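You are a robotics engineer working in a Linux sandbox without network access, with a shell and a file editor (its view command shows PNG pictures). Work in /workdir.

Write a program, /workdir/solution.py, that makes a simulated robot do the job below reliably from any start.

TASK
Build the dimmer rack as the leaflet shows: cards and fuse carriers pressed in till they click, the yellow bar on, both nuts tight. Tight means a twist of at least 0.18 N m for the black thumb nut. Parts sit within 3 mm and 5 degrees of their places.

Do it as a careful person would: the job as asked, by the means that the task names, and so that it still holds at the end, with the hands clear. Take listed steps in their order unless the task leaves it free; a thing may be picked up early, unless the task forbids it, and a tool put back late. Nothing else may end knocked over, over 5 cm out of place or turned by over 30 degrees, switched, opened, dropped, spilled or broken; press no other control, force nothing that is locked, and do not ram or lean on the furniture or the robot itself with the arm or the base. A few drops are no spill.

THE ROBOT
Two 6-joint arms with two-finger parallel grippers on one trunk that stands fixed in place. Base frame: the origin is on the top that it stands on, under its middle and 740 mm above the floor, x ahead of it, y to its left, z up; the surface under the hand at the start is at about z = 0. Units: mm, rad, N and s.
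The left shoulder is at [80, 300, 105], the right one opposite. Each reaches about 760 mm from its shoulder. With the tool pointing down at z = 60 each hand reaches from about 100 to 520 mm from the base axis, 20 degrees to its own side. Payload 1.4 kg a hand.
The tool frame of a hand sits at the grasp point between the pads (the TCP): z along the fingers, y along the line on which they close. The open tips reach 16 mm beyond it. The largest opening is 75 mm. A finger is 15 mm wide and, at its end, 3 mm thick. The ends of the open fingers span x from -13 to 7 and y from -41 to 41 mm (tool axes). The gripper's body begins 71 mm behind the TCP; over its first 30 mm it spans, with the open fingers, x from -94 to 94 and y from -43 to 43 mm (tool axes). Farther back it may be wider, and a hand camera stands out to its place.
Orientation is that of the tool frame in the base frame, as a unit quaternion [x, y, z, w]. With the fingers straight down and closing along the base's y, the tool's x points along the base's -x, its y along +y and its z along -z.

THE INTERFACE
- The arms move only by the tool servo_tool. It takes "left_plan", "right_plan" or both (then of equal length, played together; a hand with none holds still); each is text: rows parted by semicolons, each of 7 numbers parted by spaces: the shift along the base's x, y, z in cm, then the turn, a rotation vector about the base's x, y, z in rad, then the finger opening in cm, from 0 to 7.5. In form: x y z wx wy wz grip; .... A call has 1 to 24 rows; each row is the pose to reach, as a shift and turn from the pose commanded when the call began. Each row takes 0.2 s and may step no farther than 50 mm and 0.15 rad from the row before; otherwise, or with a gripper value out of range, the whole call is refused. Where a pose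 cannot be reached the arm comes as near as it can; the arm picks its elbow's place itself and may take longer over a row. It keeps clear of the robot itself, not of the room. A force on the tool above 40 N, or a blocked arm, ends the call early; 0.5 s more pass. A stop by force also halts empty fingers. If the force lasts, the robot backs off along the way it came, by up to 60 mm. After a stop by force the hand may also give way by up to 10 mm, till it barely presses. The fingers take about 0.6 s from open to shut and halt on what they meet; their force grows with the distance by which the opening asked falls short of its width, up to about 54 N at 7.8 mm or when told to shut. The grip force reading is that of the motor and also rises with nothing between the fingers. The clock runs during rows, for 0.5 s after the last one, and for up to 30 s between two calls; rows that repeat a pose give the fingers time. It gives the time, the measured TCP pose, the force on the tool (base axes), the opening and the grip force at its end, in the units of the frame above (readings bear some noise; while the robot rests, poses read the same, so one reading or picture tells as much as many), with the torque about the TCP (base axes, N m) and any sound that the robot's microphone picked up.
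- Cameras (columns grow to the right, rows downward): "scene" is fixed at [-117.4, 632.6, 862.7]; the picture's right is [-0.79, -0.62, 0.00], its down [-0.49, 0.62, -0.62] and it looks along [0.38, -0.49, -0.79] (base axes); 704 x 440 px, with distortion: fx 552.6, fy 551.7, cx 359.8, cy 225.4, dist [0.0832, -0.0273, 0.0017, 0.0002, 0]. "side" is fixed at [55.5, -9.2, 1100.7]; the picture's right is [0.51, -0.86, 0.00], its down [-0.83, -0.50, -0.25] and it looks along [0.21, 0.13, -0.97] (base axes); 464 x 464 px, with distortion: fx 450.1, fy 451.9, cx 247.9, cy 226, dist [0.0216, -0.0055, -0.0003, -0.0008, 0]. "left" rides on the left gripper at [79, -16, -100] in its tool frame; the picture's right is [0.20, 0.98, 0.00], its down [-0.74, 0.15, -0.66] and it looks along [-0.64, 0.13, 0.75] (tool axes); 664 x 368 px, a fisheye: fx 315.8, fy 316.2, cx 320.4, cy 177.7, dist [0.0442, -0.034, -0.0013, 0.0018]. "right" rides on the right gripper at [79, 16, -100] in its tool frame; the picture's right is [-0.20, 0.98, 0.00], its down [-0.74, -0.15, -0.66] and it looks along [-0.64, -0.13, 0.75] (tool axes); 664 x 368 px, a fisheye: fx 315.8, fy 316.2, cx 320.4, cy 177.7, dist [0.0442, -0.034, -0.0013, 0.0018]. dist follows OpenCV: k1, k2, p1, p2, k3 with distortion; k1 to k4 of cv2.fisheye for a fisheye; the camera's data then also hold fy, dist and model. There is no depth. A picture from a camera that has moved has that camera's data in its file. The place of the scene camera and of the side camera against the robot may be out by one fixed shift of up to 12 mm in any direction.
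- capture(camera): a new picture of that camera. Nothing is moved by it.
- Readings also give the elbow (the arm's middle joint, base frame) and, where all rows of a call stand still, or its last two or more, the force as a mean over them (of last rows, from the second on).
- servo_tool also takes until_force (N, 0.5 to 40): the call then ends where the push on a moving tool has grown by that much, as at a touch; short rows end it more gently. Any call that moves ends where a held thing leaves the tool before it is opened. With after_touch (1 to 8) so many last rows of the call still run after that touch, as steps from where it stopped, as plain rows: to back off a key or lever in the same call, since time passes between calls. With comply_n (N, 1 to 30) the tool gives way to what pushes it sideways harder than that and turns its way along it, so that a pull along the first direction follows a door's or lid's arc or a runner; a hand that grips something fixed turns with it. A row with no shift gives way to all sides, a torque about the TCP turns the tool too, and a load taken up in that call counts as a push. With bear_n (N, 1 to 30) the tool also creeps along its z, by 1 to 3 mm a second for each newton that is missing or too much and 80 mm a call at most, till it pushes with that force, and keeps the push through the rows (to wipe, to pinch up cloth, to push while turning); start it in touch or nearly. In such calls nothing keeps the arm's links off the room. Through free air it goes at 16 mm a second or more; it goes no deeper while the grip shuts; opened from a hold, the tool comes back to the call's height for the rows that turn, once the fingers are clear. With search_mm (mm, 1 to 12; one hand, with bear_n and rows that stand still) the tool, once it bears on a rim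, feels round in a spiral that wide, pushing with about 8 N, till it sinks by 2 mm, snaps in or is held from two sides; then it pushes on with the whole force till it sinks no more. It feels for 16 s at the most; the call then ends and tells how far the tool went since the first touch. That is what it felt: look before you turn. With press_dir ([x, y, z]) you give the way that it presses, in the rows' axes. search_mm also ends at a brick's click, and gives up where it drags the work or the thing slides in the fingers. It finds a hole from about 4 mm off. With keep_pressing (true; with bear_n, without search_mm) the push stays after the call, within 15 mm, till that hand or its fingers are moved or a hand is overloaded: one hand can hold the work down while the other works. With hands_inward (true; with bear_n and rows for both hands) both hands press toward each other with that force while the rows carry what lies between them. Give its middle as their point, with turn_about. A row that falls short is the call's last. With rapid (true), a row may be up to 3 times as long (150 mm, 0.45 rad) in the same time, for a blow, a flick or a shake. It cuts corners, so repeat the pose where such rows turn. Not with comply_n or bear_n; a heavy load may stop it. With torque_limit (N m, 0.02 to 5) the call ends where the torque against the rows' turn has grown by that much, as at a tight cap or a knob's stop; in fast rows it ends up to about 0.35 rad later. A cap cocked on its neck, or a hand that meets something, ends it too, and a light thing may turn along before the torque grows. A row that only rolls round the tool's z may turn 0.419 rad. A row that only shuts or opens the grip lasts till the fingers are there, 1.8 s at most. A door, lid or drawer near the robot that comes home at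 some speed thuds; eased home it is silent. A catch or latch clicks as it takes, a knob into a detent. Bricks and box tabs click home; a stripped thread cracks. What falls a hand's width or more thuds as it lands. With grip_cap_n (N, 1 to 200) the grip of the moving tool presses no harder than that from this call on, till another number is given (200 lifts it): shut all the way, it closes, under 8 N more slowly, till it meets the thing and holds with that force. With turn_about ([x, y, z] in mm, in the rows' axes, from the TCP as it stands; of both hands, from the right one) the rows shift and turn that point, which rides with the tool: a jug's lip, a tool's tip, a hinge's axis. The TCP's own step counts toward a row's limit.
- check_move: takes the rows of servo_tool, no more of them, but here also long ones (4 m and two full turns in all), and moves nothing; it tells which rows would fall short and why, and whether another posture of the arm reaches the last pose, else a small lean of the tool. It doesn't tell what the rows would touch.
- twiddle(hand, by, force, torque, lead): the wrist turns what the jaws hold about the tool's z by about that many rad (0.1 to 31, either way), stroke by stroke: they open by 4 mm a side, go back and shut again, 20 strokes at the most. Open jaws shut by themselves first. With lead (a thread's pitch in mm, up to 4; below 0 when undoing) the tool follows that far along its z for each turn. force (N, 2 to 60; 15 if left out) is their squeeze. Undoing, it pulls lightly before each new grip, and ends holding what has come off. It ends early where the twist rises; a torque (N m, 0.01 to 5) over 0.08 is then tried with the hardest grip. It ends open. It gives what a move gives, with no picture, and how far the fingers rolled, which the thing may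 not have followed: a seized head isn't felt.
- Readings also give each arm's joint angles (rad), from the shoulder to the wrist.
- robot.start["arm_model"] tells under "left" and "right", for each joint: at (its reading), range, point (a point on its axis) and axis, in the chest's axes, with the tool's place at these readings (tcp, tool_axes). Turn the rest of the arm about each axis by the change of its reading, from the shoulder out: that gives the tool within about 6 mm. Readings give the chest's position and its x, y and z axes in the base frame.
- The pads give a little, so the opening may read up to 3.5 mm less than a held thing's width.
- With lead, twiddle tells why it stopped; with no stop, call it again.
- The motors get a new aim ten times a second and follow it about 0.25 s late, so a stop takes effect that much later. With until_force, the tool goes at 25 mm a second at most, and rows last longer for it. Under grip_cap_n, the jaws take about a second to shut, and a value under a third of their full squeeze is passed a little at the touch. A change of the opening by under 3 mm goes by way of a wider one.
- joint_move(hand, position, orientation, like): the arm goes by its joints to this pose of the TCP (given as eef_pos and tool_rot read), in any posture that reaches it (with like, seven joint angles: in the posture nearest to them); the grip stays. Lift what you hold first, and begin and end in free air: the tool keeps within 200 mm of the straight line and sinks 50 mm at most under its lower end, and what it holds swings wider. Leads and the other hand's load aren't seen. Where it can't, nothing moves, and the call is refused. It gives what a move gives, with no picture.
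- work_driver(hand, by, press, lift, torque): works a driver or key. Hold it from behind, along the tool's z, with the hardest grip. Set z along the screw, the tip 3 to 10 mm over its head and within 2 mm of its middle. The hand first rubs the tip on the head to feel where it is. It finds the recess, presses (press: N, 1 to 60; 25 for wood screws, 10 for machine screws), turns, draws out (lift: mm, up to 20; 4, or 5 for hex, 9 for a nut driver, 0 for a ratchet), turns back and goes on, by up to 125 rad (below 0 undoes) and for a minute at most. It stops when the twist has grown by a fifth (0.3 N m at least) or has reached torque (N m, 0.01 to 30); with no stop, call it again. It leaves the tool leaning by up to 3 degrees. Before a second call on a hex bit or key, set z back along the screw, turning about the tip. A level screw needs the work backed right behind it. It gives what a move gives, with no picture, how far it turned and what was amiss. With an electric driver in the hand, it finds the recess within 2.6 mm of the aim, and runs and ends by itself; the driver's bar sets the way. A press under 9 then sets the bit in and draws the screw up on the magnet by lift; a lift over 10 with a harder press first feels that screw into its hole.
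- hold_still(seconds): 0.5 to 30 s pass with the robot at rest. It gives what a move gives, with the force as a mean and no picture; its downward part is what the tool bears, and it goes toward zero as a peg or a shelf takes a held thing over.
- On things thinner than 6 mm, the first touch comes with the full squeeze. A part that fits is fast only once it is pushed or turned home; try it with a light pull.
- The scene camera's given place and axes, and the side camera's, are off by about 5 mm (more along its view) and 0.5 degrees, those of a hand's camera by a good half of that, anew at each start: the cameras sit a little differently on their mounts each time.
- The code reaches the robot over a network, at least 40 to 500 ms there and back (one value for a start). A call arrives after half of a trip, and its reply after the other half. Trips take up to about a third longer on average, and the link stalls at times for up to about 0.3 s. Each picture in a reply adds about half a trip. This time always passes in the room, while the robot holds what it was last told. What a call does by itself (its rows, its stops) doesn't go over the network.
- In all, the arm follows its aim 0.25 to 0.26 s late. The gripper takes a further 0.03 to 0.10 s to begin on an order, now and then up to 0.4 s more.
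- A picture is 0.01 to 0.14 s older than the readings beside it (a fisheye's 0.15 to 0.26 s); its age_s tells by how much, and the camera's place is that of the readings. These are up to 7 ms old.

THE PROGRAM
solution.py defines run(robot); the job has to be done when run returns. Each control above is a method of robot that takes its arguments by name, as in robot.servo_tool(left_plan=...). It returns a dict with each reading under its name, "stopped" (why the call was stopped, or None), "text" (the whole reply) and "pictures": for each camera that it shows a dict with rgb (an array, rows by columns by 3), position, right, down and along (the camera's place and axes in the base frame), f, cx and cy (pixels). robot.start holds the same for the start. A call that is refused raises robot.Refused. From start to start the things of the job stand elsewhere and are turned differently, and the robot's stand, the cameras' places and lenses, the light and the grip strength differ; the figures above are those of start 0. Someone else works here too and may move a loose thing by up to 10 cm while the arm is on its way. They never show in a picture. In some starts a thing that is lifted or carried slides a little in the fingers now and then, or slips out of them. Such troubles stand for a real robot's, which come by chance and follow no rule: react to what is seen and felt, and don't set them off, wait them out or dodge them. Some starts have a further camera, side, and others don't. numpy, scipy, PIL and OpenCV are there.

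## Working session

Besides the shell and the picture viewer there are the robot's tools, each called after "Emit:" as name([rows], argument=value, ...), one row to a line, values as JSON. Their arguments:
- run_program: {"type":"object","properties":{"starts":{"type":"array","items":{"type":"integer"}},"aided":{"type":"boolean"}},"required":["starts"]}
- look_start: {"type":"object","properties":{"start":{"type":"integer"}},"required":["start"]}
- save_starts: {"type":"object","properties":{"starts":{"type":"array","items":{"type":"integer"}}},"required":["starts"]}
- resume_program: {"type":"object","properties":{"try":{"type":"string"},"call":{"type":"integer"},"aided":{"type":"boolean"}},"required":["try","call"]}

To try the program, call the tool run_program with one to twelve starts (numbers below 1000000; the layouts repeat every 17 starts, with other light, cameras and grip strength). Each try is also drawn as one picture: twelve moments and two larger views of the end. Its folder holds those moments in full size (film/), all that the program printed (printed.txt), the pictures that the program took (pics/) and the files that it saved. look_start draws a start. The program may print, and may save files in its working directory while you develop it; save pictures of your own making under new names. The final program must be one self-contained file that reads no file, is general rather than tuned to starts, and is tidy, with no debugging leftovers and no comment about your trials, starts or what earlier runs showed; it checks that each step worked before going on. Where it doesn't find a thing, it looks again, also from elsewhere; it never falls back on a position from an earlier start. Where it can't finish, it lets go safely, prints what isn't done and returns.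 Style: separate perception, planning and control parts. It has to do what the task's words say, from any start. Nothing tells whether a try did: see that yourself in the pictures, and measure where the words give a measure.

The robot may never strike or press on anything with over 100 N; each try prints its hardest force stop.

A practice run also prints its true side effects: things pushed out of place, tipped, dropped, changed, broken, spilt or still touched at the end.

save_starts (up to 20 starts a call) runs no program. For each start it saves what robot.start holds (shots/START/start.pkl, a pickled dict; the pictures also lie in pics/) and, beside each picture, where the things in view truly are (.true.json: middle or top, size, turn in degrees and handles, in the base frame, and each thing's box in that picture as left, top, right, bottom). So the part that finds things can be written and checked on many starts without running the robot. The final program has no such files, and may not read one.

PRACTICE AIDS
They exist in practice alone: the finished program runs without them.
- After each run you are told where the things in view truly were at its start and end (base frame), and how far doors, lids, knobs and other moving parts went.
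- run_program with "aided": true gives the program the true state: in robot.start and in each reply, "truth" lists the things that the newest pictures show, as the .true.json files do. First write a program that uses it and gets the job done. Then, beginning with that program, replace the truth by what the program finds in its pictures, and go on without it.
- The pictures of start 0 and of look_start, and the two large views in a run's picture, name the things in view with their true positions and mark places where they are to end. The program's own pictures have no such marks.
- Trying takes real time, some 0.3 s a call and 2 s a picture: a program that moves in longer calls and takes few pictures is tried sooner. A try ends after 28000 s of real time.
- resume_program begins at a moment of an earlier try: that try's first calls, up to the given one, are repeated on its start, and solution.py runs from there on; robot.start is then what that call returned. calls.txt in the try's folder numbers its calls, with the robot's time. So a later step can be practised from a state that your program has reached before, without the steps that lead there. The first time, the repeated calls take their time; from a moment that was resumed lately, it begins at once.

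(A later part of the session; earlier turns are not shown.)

```bash
cd /workdir && cat src/f_plan2.py src/g_control.py
```

```text
# =====================================================================================
# Planning, part 2: grips, and ways to change the grip on the way to a part's place
# =====================================================================================

BACK_OFF, FINGER_PLAY, RELEASE_PLAY, LIFT = 45.0, 16.0, 6.0, 40.0
HANDOVER_COST, LAY_COST = 1.5, 2.0


def fan(low, high, step=10):
    return np.radians(np.arange(low, high + 1, step))


def backed(distances):
    return pose(p=np.multiply.outer(distances, -EZ))


def grip_sites(kind):
    """Where the fingers may close: middle, line of closing, width, way in, angles off that way,
    how far the tips pass the middle, cost, and whether the part can be fitted in this grip."""
    if kind == "fuse carrier":
        return [((0, 0, 31), EY, 16.0, -EZ, fan(0, 180, 7.5), (2, 4.5, 7), 0.0, True),
                ((0, 0, 12), EY, 7.0, -EZ, fan(60, 180, 15), (3, 5), 0.8, False)]
    if kind == "nut":
        return [((0, 0, 10), EY, 26.0, -EZ, fan(0, 0), (5, 7), 0.0, True),
                ((0, 0, 10), EY, 26.0, -EZ, fan(15, 180, 15), (3, 5.5), 0.2, False)]
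    if kind == "bar":
        return ([((0, y, 5), EX, 14.0, -EZ, fan(-50, 50), (0, 2.5), abs(y) / 40, True) for y in (-30, -15, 0, 15, 30)]
                + [((0, y, 5), EZ, 10.0, EX, fan(-180, 150, 30), (3,), 1.0, False) for y in (-30, 30)])
    sites = [(HANDLE + x * EX, EY, 2 * HANDLE_HALF[1], -EZ, fan(-90, 90), (3, 6, 9), abs(x) / 40, True)
             for x in (-8, 0, 8)]
    sites.append((HANDLE, EX, 2 * HANDLE_HALF[0], -EZ, fan(-90, 90), (4, 8), 0.6, True))
    for side in (1, -1):
        sites += [((x, 7 * side, 79), EZ, 2.0, -side * EY, fan(-45, 45, 15), (1, 3.5), 0.6, False)
                  for x in (-42, -26, 45)]
        sites += [((43 * side, 0, z), EY, 2.0, -side * EX, fan(-60, 60, 15), (4, 10), 0.7, False)
                  for z in (20, 40, 60)]
    return sites + [((x, 0, 15), EY, 2.0, EZ, fan(-45, 45, 15), (5,), 0.9, False) for x in (24, 40)]


class Grips:
    """Grips on a kind of part: the tool's pose in the part's axes, width, cost, and fitness for the last step."""

    def __init__(self, kind, T, width, cost, fits):
        self.kind, self.T, self.width, self.cost, self.fits = kind, T, width, cost, fits
        turns = {"bar": 2, "fuse carrier": 24, "nut": 24}.get(kind, 1)
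        self.symmetry = spin(EZ, np.arange(turns) * 2 * math.pi / turns)

    @classmethod
    def of(cls, kind):
        """All grips in which the gripper can come in without touching the part."""
        rows = []
        for middle, line, width, way, angles, depths, cost, fits in grip_sites(kind):
            for angle in angles:
                z = rot(line * angle) @ way
                rows += [(pose(frame(z, side * line), middle + (depth - REACH) * z), width,
                          cost + 0.06 * (max(depths) - depth), fits and abs(angle) < 1.2)
                         for depth in depths for side in (1, -1)]
        T, width, cost, fits = (np.array(column) for column in zip(*rows))
        free = np.ones(len(T), bool)
        for value in np.unique(width):
            for play, backs in ((2.5, (0,)), (FINGER_PLAY, (0, 8, 16, 30))):
                balls, tools = gripper_balls(None, value + play), T[width == value] @ backed(backs)[:, None]
                room = SHAPES[kind].distance(apply(tools, balls[:, :3])) - balls[:, 3]
                free[width == value] &= room.min(axis=(0, 2)) > 0.5
        return cls(kind, T[free], width[free], cost[free], fits[free])

    def plus(self, T, width, fits):
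        """These grips and, last, one that a hand has now."""
        return Grips(self.kind, np.r_[self.T, [T]], np.r_[self.width, width], np.r_[self.cost, 0], np.r_[self.fits, fits])


GRIPS = {kind: Grips.of(kind) for kind in SHAPES}
OUTLINES = {kind: np.r_[skins[0].points[::2], SHAPES[kind].edge[::3]] for kind, skins in SKINS.items()}


def load_balls(kind, hold):
    return np.c_[apply(hold, OUTLINES[kind]), np.zeros(len(OUTLINES[kind]))]


def strain(margin):
    """The cost of working near a joint's end."""
    return np.where(margin > 0.025, 1.5 * np.exp(-np.maximum(margin, 0) / 0.12), np.inf)


def squeeze(room):
    """The cost of working near an obstacle."""
    return np.where(room > 0.8, 2.0 * np.exp(-np.maximum(room, 0) / 3.0), np.inf)


class Choices:
    """The grips that an arm can have on a part at some poses, coming in along the fingers or from above with it.
    For each, the cheapest first: number of the grip and of the pose, the tool's pose, and the cost."""

    def __init__(self, model, grips, poses, costs, obstacles, place_costs=0.0,
                 rise=LIFT, back=BACK_OFF, play=FINGER_PLAY):
        usable = np.flatnonzero(np.isfinite(costs))
        tools = poses[:, None, None] @ grips.symmetry[:: 1 if len(poses) == 1 else 3][:, None] @ grips.T[usable]
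        place, _, grip = (index.ravel() for index in np.indices(tools.shape[:3]))
        tools, grip = tools.reshape(-1, 4, 4), usable[grip]
        balls = gripper_balls(None, 10.0)[::5]
        aloft = (tools[:, 2, :3] @ balls[:, :3].T + tools[:, 2, 3:] - balls[:, 3]).min(axis=1) > 0
        tools, grip, place = tools[aloft], grip[aloft], place[aloft]
        ways = np.concatenate([tools @ backed(np.linspace(0, back, 4))[:, None],
                               [moved(tools, rise * share * EZ) for share in (0.5, 1)]])
        cost = (costs[grip] + np.broadcast_to(place_costs, len(poses))[place]
                + strain(model.joints(ways[[0, 3, 5]])[1].min(axis=0)))
        order = np.lexsort((cost, place))
        rank = np.arange(len(order)) - np.searchsorted(place[order], place[order])
        order = order[(rank < 1200 / len(poses)) & np.isfinite(cost[order])]
        for width in np.unique(grips.width[grip[order]]):
            some, balls = order[grips.width[grip[order]] == width], gripper_balls(model.hand, width + play)
            room = np.full(len(some), 15.0)
            for way, extra in zip(ways, (0, 0, back / 25, back / 12, 0, 2)):
                live = room > 0.8
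                room[live] = np.minimum(room[live], arm_clearance(
                    model, model.joints(way[some[live]])[0], balls, obstacles, 15.0) - extra)
            cost[some] += squeeze(room)
        order = order[np.isfinite(cost[order])]
        order = order[np.argsort(cost[order])]
        self.grip, self.tool, self.cost = grip[order], tools[order], cost[order]
        self.by_grip, self.by_place = np.full(len(costs), np.inf), np.full(len(poses), np.inf)
        np.minimum.at(self.by_grip, self.grip, self.cost)
        np.minimum.at(self.by_place, place[order], self.cost)

    def tool_for(self, grip):
        return self.tool[np.argmax(self.grip == grip)]


def cheapest(costs, count):
    """The numbers of a spread of the lowest costs."""
    order = np.argsort(costs)[:min(np.isfinite(costs).sum(), 5 * count)]
    return order[np.unique((np.linspace(0, 1, count) ** 1.5 * (len(order) - 1)).astype(int))] if len(order) else order


def crossing_grips(grips, taker, give_costs, take_costs):
    """Pairs of grips that two hands can have at once: cost, both grips, and the taker's pose from the giver's."""
    symmetry, pairs = grips.symmetry[::3] if grips.kind in ROUND else grips.symmetry, []
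    for give in cheapest(give_costs, 30):
        takes = cheapest(take_costs, 24)
        relative = (inv(grips.T[give]) @ symmetry[:, None] @ grips.T[takes]).reshape(-1, 4, 4)
        takes, room = np.tile(takes, len(symmetry)), np.full(len(relative), 25.0)
        for width in np.unique(grips.width[takes]):
            some, balls = grips.width[takes] == width, gripper_balls(taker, width + FINGER_PLAY)
            for back, away in ((0, 0), (20, 0), (BACK_OFF, 0), (0, 20), (0, BACK_OFF)):
                things = gripper_things(backed(away), grips.width[give] + FINGER_PLAY) + [(CAMERA_ARM, backed(away))]
                room[some] = np.minimum(room[some], ball_clearance(
                    apply(relative[some] @ backed(back), balls[:, :3]), balls[:, 3], things, 25.0))
        costs = give_costs[give] + take_costs[takes] + squeeze(room / 3)
        pairs += [(cost, give, take, X) for cost, take, X in zip(costs, takes, relative) if np.isfinite(cost)]
    return sorted(pairs, key=lambda pair: pair[0])


def find_handover(models, giver, grips, give_costs, take_costs, obstacles, rng):
    """Where one hand passes a part to the other: cost, both grips and both tool poses. None if nowhere."""
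    taker, options = other_hand(giver), []
    tools = models[giver].tool(rng.uniform(JOINT_LOW + 0.25, JOINT_HIGH - 0.25, (25000, 6)) * (0.7, 1, 1, 1, 0.85, 1))
    middle = (models[giver].base[:3, 3] + models[taker].base[:3, 3]) / 2 + (290, 0, 255)
    tools = tools[(abs(tools[:, :3, 3] - middle) < (120, 190, 75)).all(axis=1)]
    ends = backed((0, BACK_OFF))[:, None]
    own = strain(models[giver].joints(tools @ ends)[1].min(axis=0))
    for cost, give, take, X in crossing_grips(grips, taker, give_costs, take_costs)[:120]:
        total = cost + own + strain(models[taker].joints(tools @ X @ ends)[1].min(axis=0))
        options += [(total[k], give, take, tools[k], tools[k] @ X) for k in np.argsort(total)[:5]
                    if np.isfinite(total[k])]
    for option in sorted(options, key=lambda option: option[0])[:150]:
        _, give, take, give_tool, take_tool = option
        give_q, take_q = (models[hand].joints(T @ ends[:, 0])[0] for hand, T in ((giver, give_tool), (taker, take_tool)))
        balls = np.r_[gripper_balls(giver, 20.0), load_balls(grips.kind, inv(grips.T[give]))]
        links = models[giver].things(give_q[0], 0.0)[4:]
        if (arm_clearance(models[giver], give_q, balls, obstacles + models[taker].things(take_q[0], 0.0)[4:]).min() > 25
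                and arm_clearance(models[taker], take_q, gripper_balls(taker, 40.0), obstacles + links).min() > 25):
            return option
    return None


RESTING_TURNS = {"power card": (89,), "control card": (81.4,), "triac card": (87,),
                 "fuse carrier": (90,), "nut": (0,), "bar": (0,)}


def resting_poses(kind, obstacles, rng):
    """Poses in which a part can be laid down, with room around it and wholly on the board or on the mat."""
    body, count = SHAPES[kind], 1500
    turns = axis_turn(2, rng.uniform(0, 2 * math.pi, count)) @ axis_turn(
        0, np.radians(rng.choice(RESTING_TURNS[kind], count)))
    poses = pose(turns, rng.uniform((-260, -480, 0), (130, 480, 0), (count, 3))) @ shift(*-body.middle)
    points = apply(poses, OUTLINES[kind][::3]) * (1, 1, 0)
    level = np.ptp(np.c_[above_floor(points * (1.05, 1.02, 0)), above_floor(points * (0.95, 0.98, 0))], axis=1) == 0
    roomy = ball_clearance(points + 22 * EZ, np.zeros(points.shape[1]), obstacles, 14.0) > 12
    return moved(poses, -above_floor(apply(poses, body.corners)).min(axis=1)[:, None] * EZ)[level & roomy][:120]


class Route:
    """How a part gets on: the hand and grip that it starts with, and what that hand does with it next
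    ("fit", "lay" or "pass") at which tool pose. For a pass, the other hand's grip and tool pose."""

    def __init__(self, cost, hand, grips, grip, action, tool, take=None, take_tool=None):
        self.cost, self.hand, self.grips, self.grip = cost, hand, grips, grip
        self.action, self.tool, self.take, self.take_tool = action, tool, take, take_tool


def plan_route(models, grips, starts, place, obstacles, rng):
    """The cheapest route from grips that the hands can start with (their costs) to a part's place.
    Without a place, the part is only to be laid aside. None if there is no route."""
    def direct(action, ends, extra):
        totals = {hand: starts[hand] + ends[hand].by_grip + extra for hand in HANDS}
        return [Route(total.min(), hand, grips, total.argmin(), action, ends[hand].tool_for(total.argmin()))
                for hand, total in totals.items() if np.isfinite(total.min())]

    def passed(ends, extra):
        found = {hand: find_handover(models, hand, grips, starts[hand], ends[other_hand(hand)].by_grip, obstacles, rng)
                 for hand in HANDS if np.isfinite(starts[hand].min() + ends[other_hand(hand)].by_grip.min())}
        return [Route(f[0] + extra, hand, grips, f[1], "pass", f[3], f[2], f[4]) for hand, f in found.items() if f]

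    def good(bound):
        return any(route.cost < bound for route in routes)

    routes, fits = [], {}
    if place:
        fits = {hand: Choices(models[hand], grips, place.T[None], np.where(grips.fits, grips.cost, np.inf), obstacles,
                              0.0, place.rise, place.back, RELEASE_PLAY) for hand in HANDS}
        routes = direct("fit", fits, 0.0)
        if not good(HANDOVER_COST + 1.2):
            routes += passed(fits, HANDOVER_COST)
    if not good(LAY_COST + 2.5):
        stations = resting_poses(grips.kind, obstacles, rng)
        worth = np.full(len(stations), 10.0)
        for hand in fits if len(stations) else ():
            onward = np.minimum(fits[hand].by_grip, grips.cost + HANDOVER_COST + fits[other_hand(hand)].by_grip.min() + 1)
            worth = np.minimum(worth, Choices(models[hand], grips, stations, onward, obstacles).by_place)
        for costs in ({h: np.where(np.isfinite(starts[h]), 0, np.inf) for h in HANDS}, dict.fromkeys(HANDS, grips.cost)):
            if len(stations):
                lays = {hand: Choices(models[hand], grips, stations, costs[hand], obstacles, worth) for hand in HANDS}
                routes += direct("lay", lays, LAY_COST)
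                if good(10.0):
                    break
        else:
            routes += passed(lays, LAY_COST + HANDOVER_COST) if len(stations) else []
    return min(routes, key=lambda route: route.cost, default=None)


# =====================================================================================
# Control: rows for the arms, in true poses
# =====================================================================================

ROW_MM, ROW_RAD, ROWS_A_CALL = 44.0, 0.13, 24


class Trouble(Exception):
    """A step has not worked; the job looks again and tries anew."""


class Lost(Trouble):
    """A part isn't where it was."""

    def __init__(self, part):
        super().__init__("the %s isn't where it was" % part.kind)
        self.part = part


class Arm:
    """One arm: its last readings, what it was told last, and what it holds."""

    def __init__(self, robot, hand, model, arms):
        self.robot, self.hand, self.model, self.arms = robot, hand, model, arms
        self.opening, self.offsets = FULL_OPENING, [np.zeros(3)]
        self.load = self.hold = self.held_by = None
        self.take(robot.start)
        self.aim = self.read

    def take(self, reply):
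        R = Rotation.from_quat(reply[self.hand + "_tool_rot"]).as_matrix()
        self.raw = pose(R, reply[self.hand + "_eef_pos"])
        self.gap, self.force = reply[self.hand + "_finger_gap"], np.array(reply[self.hand + "_force"])

    @property
    def read(self):
        return moved(self.raw, -np.mean(self.offsets[-4:], axis=0))

    @property
    def q(self):
        return inverse(self.hand, self.read)[0]

    @property
    def tool(self):
        return self.model.tool(self.q)

    @property
    def aimed_q(self):
        return inverse(self.hand, self.aim)[0]

    @property
    def aimed_tool(self):
        return self.model.tool(self.aimed_q)

    def call(self, control, **arguments):
        reply = getattr(self.robot, control)(**arguments)
        for arm in self.arms.values():
            arm.take(reply)
        return reply

    def picture(self):
        """Takes a picture; the camera's place in it is a finer reading of the hand than the usual one."""
        picture = self.robot.capture(camera=self.hand)["pictures"][self.hand]
        axes = Rotation.from_matrix(np.array([picture[key] for key in ("right", "down", "along")]).T).as_matrix()
        read = pose(axes, picture["position"]) @ inv(MOUNT[self.hand])
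        offset = self.raw[:3, 3] - read[:3, 3]
        if np.linalg.norm(offset) < 4:
            self.offsets.append(offset)
        self.raw = moved(read, np.mean(self.offsets[-4:], axis=0))
        return picture

    def send(self, poses, **options):
        """Plays rows given as read poses. Gives the last reply."""
        for first in range(0, len(poses), ROWS_A_CALL):
            rows = poses[first:first + ROWS_A_CALL]
            numbers = np.c_[(rows[:, :3, 3] - self.aim[:3, 3]) / 10, rotvec(rows[:, :3, :3] @ self.aim[:3, :3].T),
                            np.full(len(rows), self.opening / 10)]
            plan = ";".join(" ".join("%.4f" % value for value in row) for row in numbers)
            reply = self.call("servo_tool", **{self.hand + "_plan": plan}, **options)
            distance, angle = gap_between(self.read, rows[-1])
            if reply["stopped"] or "bear_n" in options or distance > 25 or angle > 0.15:
                self.aim = self.read
                break
            self.aim = rows[-1]
        return reply

    def follow(self, path, pace=1.0, rest=1, **options):
        """Goes through joint readings, easing in and out; pace is a share of the highest speed."""
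        path = np.concatenate([joint_line(a, b, 0.01) for a, b in zip(np.r_[[self.aimed_q], path], path)])
        poses = forward(self.hand, path)
        distance, angle = gap_between(poses[:-1], poses[1:])
        way = np.r_[0, np.cumsum(np.maximum(distance / ROW_MM, angle / ROW_RAD) / pace + 1e-9)]
        count = int(way[-1]) + 2
        steps = np.minimum(np.minimum(np.arange(count), np.arange(count)[::-1]) + 1, 2.0)
        marks = np.r_[np.cumsum(steps) / steps.sum(), np.ones(rest)] * way[-1]
        return self.send(forward(self.hand, np.stack([np.interp(marks, way, q) for q in path.T], 1)), **options)

    def line(self, T, speed=100.0, **options):
        """Takes the tool straight to a true pose, at so many mm a second."""
        q, margin = self.model.joints(blend(self.aimed_tool, T, np.linspace(0, 1, 9)[1:]))
        if margin.min() < -0.02:
            raise Trouble("the %s hand can't reach that far" % self.hand)
        return self.follow(q, 0.2 * speed / ROW_MM, **options)

    def settle(self, T, tolerance=0.6, tries=3):
        """Makes up for the joints' friction till the tool rests at a true pose."""
        for _ in range(tries):
            distance, angle = gap_between(self.tool, T)
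            log('         settle', self.tool[:3, 3] - T[:3, 3], np.degrees(self.q - self.model.joints(T)[0]))  # DEV
            if distance < tolerance and angle < 0.012 * tolerance:
                break
            self.aim = self.read
            self.line(T, 40.0)

    def grip(self, opening, **options):
        self.opening = float(np.clip(opening, 0, FULL_OPENING))
        return self.send(np.array([self.aim] * 2), **options)
```

```bash
cd /workdir && cat src/h_job.py dev/hooks.py dev/build.py dev/load.py dev/fake.py dev/replay.py
```

```text
# =====================================================================================
# The job, part 1: getting about and looking
# =====================================================================================


def slab(top):
    return [(Body([box((-330, 420), (-700, 700), (-10, top), ANY, traced=False)]), ORIGIN)]


def bench_points(x, y, step):
    points = np.array([(a, b, 15.0) for a in np.arange(*x, step) for b in np.arange(*y, step)])
    return points[FIXTURE.distance(points + 25 * EZ) > 5]


class Looker:
    """Moves the arms through free air and keeps the scene up to date."""

    def __init__(self, robot):
        self.scene = Scene(robot)
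        self.arms, self.rng = self.scene.arms, self.scene.rng

    def balls(self, arm):
        balls = gripper_balls(arm.hand, round(max(arm.gap, arm.opening)))
        return np.r_[balls, load_balls(arm.load.kind, arm.hold)] if arm.load else balls

    def travel(self, arm, goal, opening=None):
        """Takes an arm to joint readings; the other one makes way if it has to and can."""
        other, arm.opening = self.arms[other_hand(arm.hand)], arm.opening if opening is None else opening
        obstacles = self.scene.obstacles(arm.hand)
        if not other.load and arm_clearance(arm.model, joint_line(arm.aimed_q, goal), self.balls(arm),
                                            other.model.things(other.q, other.gap), 50.0)[-1] < 45:
            self.park(other)
            obstacles = self.scene.obstacles(arm.hand)
        path = plan_path(arm.model, arm.aimed_q, goal, self.balls(arm), obstacles, self.rng)
        if path is None:
            raise Trouble("there is no free way for the %s arm" % arm.hand)
        if arm.follow(path, 0.7 if arm.load else 1.0, rest=2)["stopped"]:
            raise Trouble("the %s arm was stopped on its way" % arm.hand)

    def travel_to(self, arm, tool, opening=None):
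        self.travel(arm, arm.model.joints(tool)[0], opening)

    def park(self, arm):
        if np.abs(arm.aimed_q - REST).max() > 0.1:
            path = plan_path(arm.model, arm.aimed_q, REST, self.balls(arm), self.scene.obstacles(arm.hand), self.rng)
            if path is None or arm.follow(path)["stopped"]:
                raise Trouble("the %s arm can't draw back" % arm.hand)

    def view_options(self, arm, sight, keep_clear=()):
        scene = self.scene
        obstacles = scene.obstacles(arm.hand)
        return plan_views(arm.model, arm.q, sight, scene.lens[arm.hand], scene.free_cells(arm.hand, FULL_OPENING),
                          gripper_balls(arm.hand, FULL_OPENING), obstacles + list(keep_clear),
                          [t for t in obstacles if not any(t is u for u in scene.unseen)], self.rng)

    def note(self, sight, view):
        sight.note(view.camera, view.lens, self.scene.free_cells(view.hand, view.stances[view.hand][1]),
                   self.scene.things() + view.robot_parts[3:])

    def gather(self, sight, count, arms, take=None):
        """Takes so many views of a sight, each from where it adds most."""
        views = []
        for _ in range(count):
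            options = sorted(((gain, arm.hand, q) for arm in arms for gain, q in self.view_options(arm, sight)[:3]),
                             key=lambda option: -option[0])
            for _, hand, q in options[:3]:
                try:
                    self.travel(self.arms[hand], q, FULL_OPENING)
                except Trouble:
                    continue
                views.append((take or self.scene.look)(hand))
                self.note(sight, views[-1])
                break
        return views

    def survey(self):
        """Finds the fixture from high up, then the parts from nearer by."""
        scene, views = self.scene, []
        for arm in self.arms.values():
            arm.follow([REST])
        scene.unseen = slab(175) + [(Body([box((170, 900), (-700, 700), (0, 300), ANY, traced=False),
                                          box((-900, 900), (-900, -470), (0, 900), ANY, traced=False)]), ORIGIN)]
        for _ in range(3):
            for arm, side in zip(self.arms.values(), (1, -1)):
                sight = Sight(bench_points((-170, 171), (-250, 451), 40.0) * (1, side, 1), 380.0)
                views += self.gather(sight, 3, [arm], scene.snap)
                self.park(arm)
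            if scene.calibrate(views):
                break
        else:
            raise Trouble("the kitting board isn't to be seen")
        scene.unseen = slab(125) + [(LEAFLET, shift(265, y)) for y in (-110, 90)]
        sight = Sight(bench_points((-300, 201), (-540, 521), 30.0), 300.0)
        for view in views:
            self.note(sight, view)
        for arm in self.arms.values():
            views += self.gather(sight, 6, [arm])
            self.park(arm)
            sight_fingers([view for view in views if view.hand == arm.hand], arm.model)
            arm.model.refit()
        scene.find_missing(views)
        scene.unseen = []

    def search(self, kind, near=None):
        """Looks for missing parts till one of a kind is found: near a place first, then all over the bench."""
        scene, arms = self.scene, [arm for arm in self.arms.values() if not arm.load]
        scene.unseen, wanted = slab(125), scene.missing()[kind]
        boxes = [(BENCH_LOW, BENCH_HIGH, 8)] * 2
        if near is not None:
            boxes.insert(0, (near - (150, 150, 400), near + (150, 150, 400), 4))
        try:
            for low, high, count in boxes:
                low, high = np.maximum(low, BENCH_LOW), np.minimum(high, BENCH_HIGH)
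                sight = Sight(bench_points((low[0], high[0]), (low[1], high[1]), 30.0), 280.0)
                scene.find_missing(self.gather(sight, count, arms), low, high)
                if scene.missing()[kind] < wanted:
                    return
        finally:
            scene.unseen = []
        raise Trouble("a %s is nowhere to be seen" % kind)

    def watch(self, arm, points, normals, distance, keep_clear=()):
        """Puts the free hand's camera where it sees best what the working hand's camera doesn't."""
        helper, sight = self.arms[other_hand(arm.hand)], Sight(points, distance, normals)
        sight.note(arm.tool @ arm.model.mount, self.scene.lens[arm.hand], self.scene.free_cells(arm.hand, arm.gap), [])
        return self.gather(sight, 1, [helper]) if not keep_clear else self.gather(sight, 1, [helper])


# =====================================================================================
# The job, part 2: handling the parts
# =====================================================================================


class Place:
    """Where a part belongs, how far above that it is just clear of the rack, and how far the hand draws back."""

    def __init__(self, name, kind, T, clear, back=35.0):
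        self.name, self.kind, self.T, self.clear, self.back = name, kind, T, clear, back
        self.rise = clear + (6.0 if kind == "nut" else 14.0)


PLACES = ([Place("card %d" % (k + 1), kind, shift(SLOT_X, SLOT_Y[k], SEAT_Z), GUIDE_TOP - SEAT_Z - 8) for k, kind in
           ((2, "control card"), (0, "power card"), (1, "triac card"), (3, "triac card"), (4, "triac card"))]
          + [Place("fuse carrier %d" % (k + 1), "fuse carrier", shift(x, y, SOCKET_TOP - 22), 22.0)
             for k, (x, y) in enumerate(SOCKETS)]
          + [Place("bar", "bar", shift(STUDS[0][0], 0, RACK_TOP), STUD_TOP - RACK_TOP)]
          + [Place("nut %d" % (k + 1), "nut", shift(x, y, STUD_TOP - 2), 2.0, 12.0) for k, (x, y) in enumerate(STUDS)])


def squared(hold, grip):
    """A part's pose in the hand once the pads have centred and aligned it."""
    line, middle = hold[:3, :3] @ grip[:3, 1], apply(hold, apply(grip, (0, 0, 9.0)))
    return shift(*middle * (1, 0, 1)) @ pose(rot(np.cross(line, EY))) @ shift(*-middle) @ hold


def hold_information(hold, slide, twist):
    """How firmly a held part's pose is known, if it may have slid and twisted so much between the pads."""
    to_tool = shift(z=-9.0) @ hold
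    lever = np.array([six(to_tool @ small(1e-3 * row) @ inv(to_tool)) for row in np.eye(6)]).T / 1e-3
    return lever.T @ np.diag(np.array([slide, 0.7, slide, 0.02, twist, 0.02]) ** -2.0) @ lever


class Job(Looker):
    def route_for(self, part, place):
        scene, arm, grips = self.scene, self.scene.holder(part), GRIPS[part.kind]
        obstacles = scene.things([part])
        if arm:
            grips = grips.plus(inv(arm.hold), *arm.held_by)
            starts = {hand: np.r_[np.full(len(grips.T) - 1, np.inf), 0 if hand == arm.hand else np.inf] for hand in HANDS}
        else:
            picks = {hand: Choices(scene.models[hand], grips, part.T[None], grips.cost, obstacles) for hand in HANDS}
            starts = {hand: picks[hand].by_grip for hand in HANDS}
        route = plan_route(scene.models, grips, starts, place, obstacles, self.rng)
        if route:
            route.part, route.pick = part, None if arm else picks[route.hand].tool_for(route.grip)
        return route

    def take(self, arm, part, tool, grips, grip):
        """Closes the fingers on a part that lies about or that the other hand holds."""
        scene, width = self.scene, grips.width[grip]
        G, planned = inv(scene.pose_of(part)) @ tool, scene.middle_of(part)
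        self.travel_to(arm, tool @ backed(BACK_OFF), width + FINGER_PLAY)
        if not scene.locate(part, [scene.look(arm.hand)], 1.0, 0.02):
            raise Lost(part)
        if np.linalg.norm(scene.middle_of(part) - planned) > 6:
            raise Trouble("the %s has moved" % part.kind)
        T = scene.pose_of(part)
        arm.line(T @ G @ backed(REACH + 6), 80.0)
        arm.settle(T @ G @ backed(REACH + 6), 1.0)
        if arm.line(T @ G, 25.0, until_force=12)["stopped"]:
            arm.line(arm.tool @ backed(BACK_OFF), 60.0)
            raise Trouble("the fingers met something on their way to the %s" % part.kind)
        arm.settle(T @ G, 0.8)
        hold = squared(inv(arm.tool) @ T, G)
        arm.grip(0.0)
        log('      gripped', part.kind, 'width', width, 'gap', arm.gap, 'off', six(inv(T @ G) @ arm.tool) * [1, 1, 1, 57, 57, 57])  # DEV
        if width > 5 and not -4.5 < arm.gap - width < 2.5 or width < 5 and arm.gap > 5:
            arm.grip(max(width, arm.gap) + FINGER_PLAY)
            arm.line(arm.tool @ backed(BACK_OFF), 60.0)
            raise Trouble("the fingers didn't get the %s" % part.kind)
        giver = scene.holder(part)
        if giver:
            self.let_go(giver, FINGER_PLAY, BACK_OFF)
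        arm.load, arm.hold, arm.held_by = part, hold, (width, grips.fits[grip])
        if not giver:
            arm.line(moved(arm.aimed_tool, LIFT * EZ), 50.0)
        self.check_hold(arm)

    def check_hold(self, arm, views=None, slide=1.5, twist=0.05):
        part = arm.load
        part.information = hold_information(arm.hold, slide, twist)
        if not self.scene.locate(part, views or [self.scene.look(arm.hand)], 0.2, 0.003):
            raise Lost(part)

    def let_go(self, arm, play, back):
        part = arm.load
        part.T, arm.load = self.scene.pose_of(part), None
        arm.grip(arm.held_by[0] + play)
        arm.line(arm.aimed_tool @ backed(back), 60.0)

    def pass_over(self, route):
        giver, taker = self.arms[route.hand], self.arms[other_hand(route.hand)]
        self.travel_to(giver, route.tool)
        self.check_hold(giver)
        G = route.grips.T[route.grip] @ inv(route.tool) @ route.take_tool
        self.take(taker, route.part, self.scene.pose_of(route.part) @ G, route.grips, route.take)

    def lay(self, route):
        arm, part = self.arms[route.hand], route.part
        T = route.tool @ arm.hold
        self.travel_to(arm, moved(route.tool, LIFT * EZ))
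        self.check_hold(arm)
        arm.line(moved(T, 6 * EZ) @ inv(arm.hold), 60.0)
        arm.settle(moved(T, 6 * EZ) @ inv(arm.hold), 1.0)
        arm.line(moved(T, -0.5 * EZ) @ inv(arm.hold), 15.0, until_force=8)
        self.let_go(arm, FINGER_PLAY, BACK_OFF)
        if not self.scene.locate(part, [self.scene.look(arm.hand)], 2.0, 0.05):
            raise Lost(part)

    def line_up(self, arm, place, T):
        """Brings a held part just over its place, watched by both cameras."""
        scene, part = self.scene, arm.load
        self.travel_to(arm, moved(T, place.rise * EZ) @ inv(arm.hold))
        skin = SKINS[part.kind][0]
        low = np.flatnonzero((skin.points[:, 2] < 40) & (abs(skin.normals[:, 2]) < 0.5))[::3]
        P = scene.pose_of(part)
        sweep = [(body, moved(B, -drop * EZ)) for body, B in arm.model.things(arm.q, arm.gap)
                 for drop in (place.rise / 2, place.rise)]
        scene.unseen = sweep
        helper = self.arms[other_hand(arm.hand)]
        views = self.watch(arm, apply(P, skin.points[low]), skin.normals[low] @ P[:3, :3].T, 200.0)
        scene.unseen = []
        hands = [arm.hand] + [view.hand for view in views]
        self.check_hold(arm, views + [scene.look(arm.hand)], 3.0, 0.1)
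        for height in (place.clear + (place.rise - place.clear) / 2, place.clear + 2.5):
            arm.line(moved(T, height * EZ) @ inv(arm.hold), 25.0)
            arm.settle(moved(T, height * EZ) @ inv(arm.hold), 0.4, 4)
            self.check_hold(arm, [scene.look(hand) for hand in hands])
            log('      lined up', six(inv(moved(T, height * EZ)) @ scene.pose_of(part)) * [1, 1, 1, 57, 57, 57])  # DEV
        arm.settle(moved(T, height * EZ) @ inv(arm.hold), 0.4, 4)
        return hands

    def fit(self, route, place):
        scene, arm, part = self.scene, self.arms[route.hand], route.part
        T = route.tool @ arm.hold
        hands = self.line_up(arm, place, T)
        if part.kind == "nut":
            return self.screw(arm, place, T, hands)
        for height, force in ((place.clear - 12, 10), (10, 15), (-4, 15 if part.kind == 'bar' else 35)):
            if part.kind not in CARDS and height == 10:
                continue
            reply = arm.line(moved(T, height * EZ) @ inv(arm.hold), 20.0, until_force=force)
            log('      down', height, six(inv(T) @ scene.pose_of(part)) * [1, 1, 1, 57, 57, 57], reply['text'].split('chest axes')[1][50:])  # DEV
            if reply["stopped"]:
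                break
        scene.locate(part, [scene.look(hand) for hand in hands], 2.0, 0.03)
        log('      ended at', six(inv(T) @ scene.pose_of(part)) * [1, 1, 1, 57, 57, 57])  # DEV
        self.let_go(arm, RELEASE_PLAY, place.back)
        scene.locate(part, [scene.look(hand) for hand in hands], 2.0, 0.03)
        log('      released', six(inv(T) @ scene.pose_of(part)) * [1, 1, 1, 57, 57, 57])  # DEV
        part.place = place

    def screw(self, arm, place, T, hands):
        scene, part = self.scene, arm.load
        arm.line(moved(T, -3 * EZ) @ inv(arm.hold), 10.0, until_force=6)
        log('      down', six(inv(T) @ scene.pose_of(part)) * [1, 1, 1, 57, 57, 57], arm.q)  # DEV
        for _ in range(4):
            reply = arm.call("twiddle", hand=arm.hand, by=25.0, force=15, torque=0.3, lead=0.8)
            log('      twiddled', six(inv(T) @ scene.pose_of(part)) * [1, 1, 1, 57, 57, 57], arm.q, reply['text'].split('chest axes')[1][50:])  # DEV
            scene.look(hands[-1])
            if reply["stopped"]:
                break
        arm.aim, arm.opening = arm.read, arm.gap
        self.let_go(arm, RELEASE_PLAY, place.back)
        part.place = place

    def install(self, place):
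        """Takes one step after the other till a part of the right kind is in its place."""
        scene = self.scene
        for _ in range(8):
            held = [arm.load for arm in self.arms.values() if arm.load]
            parts = held or [part for part in scene.parts if part.kind == place.kind and not part.place]
            if not parts:
                self.search(place.kind)
                continue
            routes = [route for route in (self.route_for(part, place if part.kind == place.kind else None)
                                          for part in parts) if route]
            if not routes:
                raise Trouble("there is no way to get a %s to its place" % place.kind)
            route = min(routes, key=lambda route: route.cost)
            log('  route', route.part.kind, scene.middle_of(route.part), 'held' if held else 'pick', route.hand, route.action, 'cost %.1f' % route.cost, describe(route.grips, route.grip), route.action == 'pass' and describe(route.grips, route.take), route.tool[:3, 3])  # DEV
            if not held:
                self.take(self.arms[route.hand], route.part, route.pick, route.grips, route.grip)
            elif route.action == "pass":
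                self.pass_over(route)
            elif route.action == "lay":
                self.lay(route)
            else:
                return self.fit(route, place)
        raise Trouble("the %s doesn't get to its place" % place.kind)

    def build(self):
        self.survey()
        for place in PLACES:
            log('PLACE', place.name)  # DEV
            for _ in range(3):
                try:
                    self.install(place)
                    break
                except Lost as lost:
                    log('LOST', lost.part.kind)  # DEV
                    near, arm = self.scene.middle_of(lost.part), self.scene.holder(lost.part)
                    if arm:
                        arm.load = None
                    self.scene.parts.remove(lost.part)
                    try:
                        self.search(lost.part.kind, near)
                    except Trouble as trouble:
                        log('TROUBLE', trouble)  # DEV
                except Trouble as trouble:
                    log('TROUBLE', trouble)  # DEV
        for arm in self.arms.values():
            self.park(arm)


def run(robot):
    Job(robot).build()
# ---- development only: logs everything to files
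import pickle,traceback,sys,time
np.set_printoptions(precision=2,suppress=True,linewidth=200)
DEV=dict(views=[],calls=[],log=open('dev.txt','w'),n=0,scene=None,truth=None,t0=time.time())
def log(*a):
    print('[%d c%d v%d cpu%.0f]'%(time.time()-DEV['t0'],DEV['n'],len(DEV['views']),time.process_time()),*a,file=DEV['log'],flush=True)
class Spy:
    def __init__(s,r): s._r=r;s.start=r.start;s.Refused=r.Refused;DEV['truth']=r.start.get('truth')
    def __getattr__(s,name):
        def f(**kw):
            rep=getattr(s._r,name)(**kw);DEV['n']+=1
            if rep.get('truth'): DEV['truth']=rep['truth']
            DEV['calls'].append((name,kw,{k:v for k,v in rep.items() if k!='pictures'}))
            if name!='capture':
                h=kw.get('hand') or('left' if 'left_plan' in kw else 'right')
                odd={k:v for k,v in rep.items() if not k.startswith(('left_','right_','chest')) and k not in('pictures','text','truth','time','stopped') and 'joints allow' not in k}
                log('   ',name,h,{k:(v.count(';')+1 if k.endswith('plan') else v) for k,v in kw.items()},'t',rep.get('time'),'F',rep.get(h+'_force'),'gap',rep.get(h+'_finger_gap'),rep.get(h+'_finger_force'),rep['stopped'] or '',odd or '')
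            return rep
        return f
_snap=Scene.snap
def snap(self,hand):
    DEV['scene']=self;v=_snap(self,hand);v.number=len(DEV['views']);v.truth=DEV['truth']
    v.parts=[(p.kind,self.pose_of(p)) for p in self.parts];v.call=DEV['n'];DEV['views'].append(v);return v
Scene.snap=snap
def dump():
    sc=DEV['scene']
    pickle.dump(dict(views=[dict(rgb=v.rgb,hand=v.hand,stances=v.stances,camera=v.camera,white=v.white,sighting=v.sighting,truth=v.truth,parts=v.parts,call=v.call) for v in DEV['views']],calls=DEV['calls'],
        models={h:dict(x=m.x,stand=m.stand,sightings=m.sightings,finger_sighting=m.finger_sighting) for h,m in sc.models.items()},leaflet=[T for _,T in sc.leaflet],parts=[(p.kind,sc.pose_of(p)) for p in sc.parts]),open('dev.pkl','wb'))
_run=run
def run(robot):
    try: _run(Spy(robot))
    except Exception: log(traceback.format_exc());print(traceback.format_exc()[-1500:])
    dump();print('calls',DEV['n'],'views',len(DEV['views']),'cpu %.0f'%time.process_time(),'real %.0f'%(time.time()-DEV['t0']))

def describe(G,g):
    T=G.T[g];return 'w%.0f@%s z%s x%s'%(G.width[g],apply(T,(0,0,10)).round(),T[:3,2].round(1),T[:3,0].round(1))
import glob,sys
src=''.join(open(f).read() for f in sorted(glob.glob('/workdir/src/*.py')))
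if len(sys.argv)==1: src=''.join(l for l in src.splitlines(True) if '# DEV' not in l)
for extra in sys.argv[1:]: src+='\n\n'+open(f'/workdir/dev/{extra}.py').read()
open('/workdir/solution.py','w').write(src)
compile(src,'solution.py','exec');print(len(src.splitlines()),'lines')
import glob,pickle,sys,os,time
for _f in sorted(glob.glob('/workdir/src/*.py')): exec(compile(open(_f).read(),_f,'exec'))
np.set_printoptions(precision=2,suppress=True,linewidth=200)
exec(open('/workdir/dev/fake.py').read())
log=print
def describe(G,g):
    T=G.T[g];return 'w%.0f@%s z%s x%s'%(G.width[g],apply(T,(0,0,10)).round(),T[:3,2].round(1),T[:3,0].round(1))
# a robot that only follows its rows, to test the planning offline
import pickle
class Fake:
    class Refused(Exception): pass
    def __init__(s,start):
        s.start=pickle.load(open(f'/workdir/shots/{start}/start.pkl','rb'));s.T={h:pose(Rotation.from_quat(s.start[h+'_tool_rot']).as_matrix(),s.start[h+'_eef_pos']) for h in HANDS};s.gap={h:75. for h in HANDS};s.n=0
    def rep(s):
        r={'stopped':None,'text':''}
        for h in HANDS: r.update({h+'_tool_rot':Rotation.from_matrix(s.T[h][:3,:3]).as_quat(),h+'_eef_pos':s.T[h][:3,3],h+'_finger_gap':s.gap[h],h+'_force':[0,0,0]})
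        return r
    def servo_tool(s,**kw):
        for h in HANDS:
            if h+'_plan' in kw:
                R=np.array([[float(x) for x in r.split()] for r in kw[h+'_plan'].split(';')]);assert len(R)<=24;s.n+=len(R)
                P=pose(rot(R[:,3:6])@s.T[h][:3,:3],s.T[h][:3,3]+R[:,:3]*10);d,a=gap_between(np.r_[[s.T[h]],P[:-1]],P);assert d.max()<=50 and a.max()<=.15,(d,a)
                s.T[h]=P[-1];s.gap[h]=R[-1,6]*10
        return s.rep()
    def capture(s,camera):
        C=s.T[camera]@MOUNT[camera];p=dict(s.start['pictures'][camera]);p.update(right=C[:3,0],down=C[:3,1],along=C[:3,2],position=C[:3,3]);return {'pictures':{camera:p}}
exec(open('/workdir/dev/load.py').read())
def load(run):
    D=pickle.load(open(f'/workdir/runs/{run}/dev.pkl','rb'));start=int(run.split('start')[1])
    sc=Scene(Fake(0));views=[]
    for h,m in sc.models.items():
        d=D['models'][h];m.stand=d['stand'];m.sightings=d['sightings'];m.finger_sighting=d['finger_sighting'];m.adopt(d['x'])
    for k,d in enumerate(D['views']):
        v=View(d['rgb'],sc.lens[d['hand']],d['hand'],d['stances']);v.white=d['white'];v.sighting=d['sighting'];v.truth=d['truth'];v.number=k;v.parts=d['parts'];v.call=d['call'];v.camera0=d['camera'];place_view(v,sc.models);views.append(v);sc.white[v.hand]=v.white
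    sc.leaflet=[(LEAFLET,T) for T in D['leaflet']]
    for a in sc.arms.values(): a.raw=a.aim=forward(a.hand,REST)
    return sc,views,D
def draw(view,things,others=(),sc=2,gamma=.7,colour=(255,0,255),flip=True):
    im=cv2.resize((255*(view.rgb[...,::-1]/255)**gamma).astype(np.uint8),None,fx=sc,fy=sc,interpolation=cv2.INTER_CUBIC)
    for k,(b,T) in enumerate(things):
        if not len(b.edge): continue
        i,px,n,c=view.outline(b,T,[t for j,t in enumerate(things) if j!=k]+list(others))
        for p in px: cv2.circle(im,tuple(np.round(((p+.5)*sc-.5)*16).astype(int)),int(6*sc),colour,-1,cv2.LINE_AA,4)
    if flip: im=im[::-1,::-1].copy()
    cv2.putText(im,str(getattr(view,'number','')),(5,22),0,.7,(0,255,255),2)
    return im
def sheet(ims,cols,name='a'):
    ims=list(ims)
    while len(ims)%cols: ims.append(np.zeros_like(ims[0]))
    cv2.imwrite(f'/workdir/tmp/{name}.png',np.vstack([np.hstack(ims[i:i+cols]) for i in range(0,len(ims),cols)]))
def residuals(m):
    q,seen,w=(np.array(c) for c in zip(*m.sightings));e=six(seen@inv(m.camera(q,m.x)))
    return np.einsum('ni,nij,nj->n',e,w,e)
def show_model(m):
    x=m.x;print(m.hand,'base',x[:3],np.degrees(x[3:6]),'off',np.degrees(x[6:12]),'sag',np.degrees(x[12:18]),'mount',x[18:21],np.degrees(x[21:]))
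```

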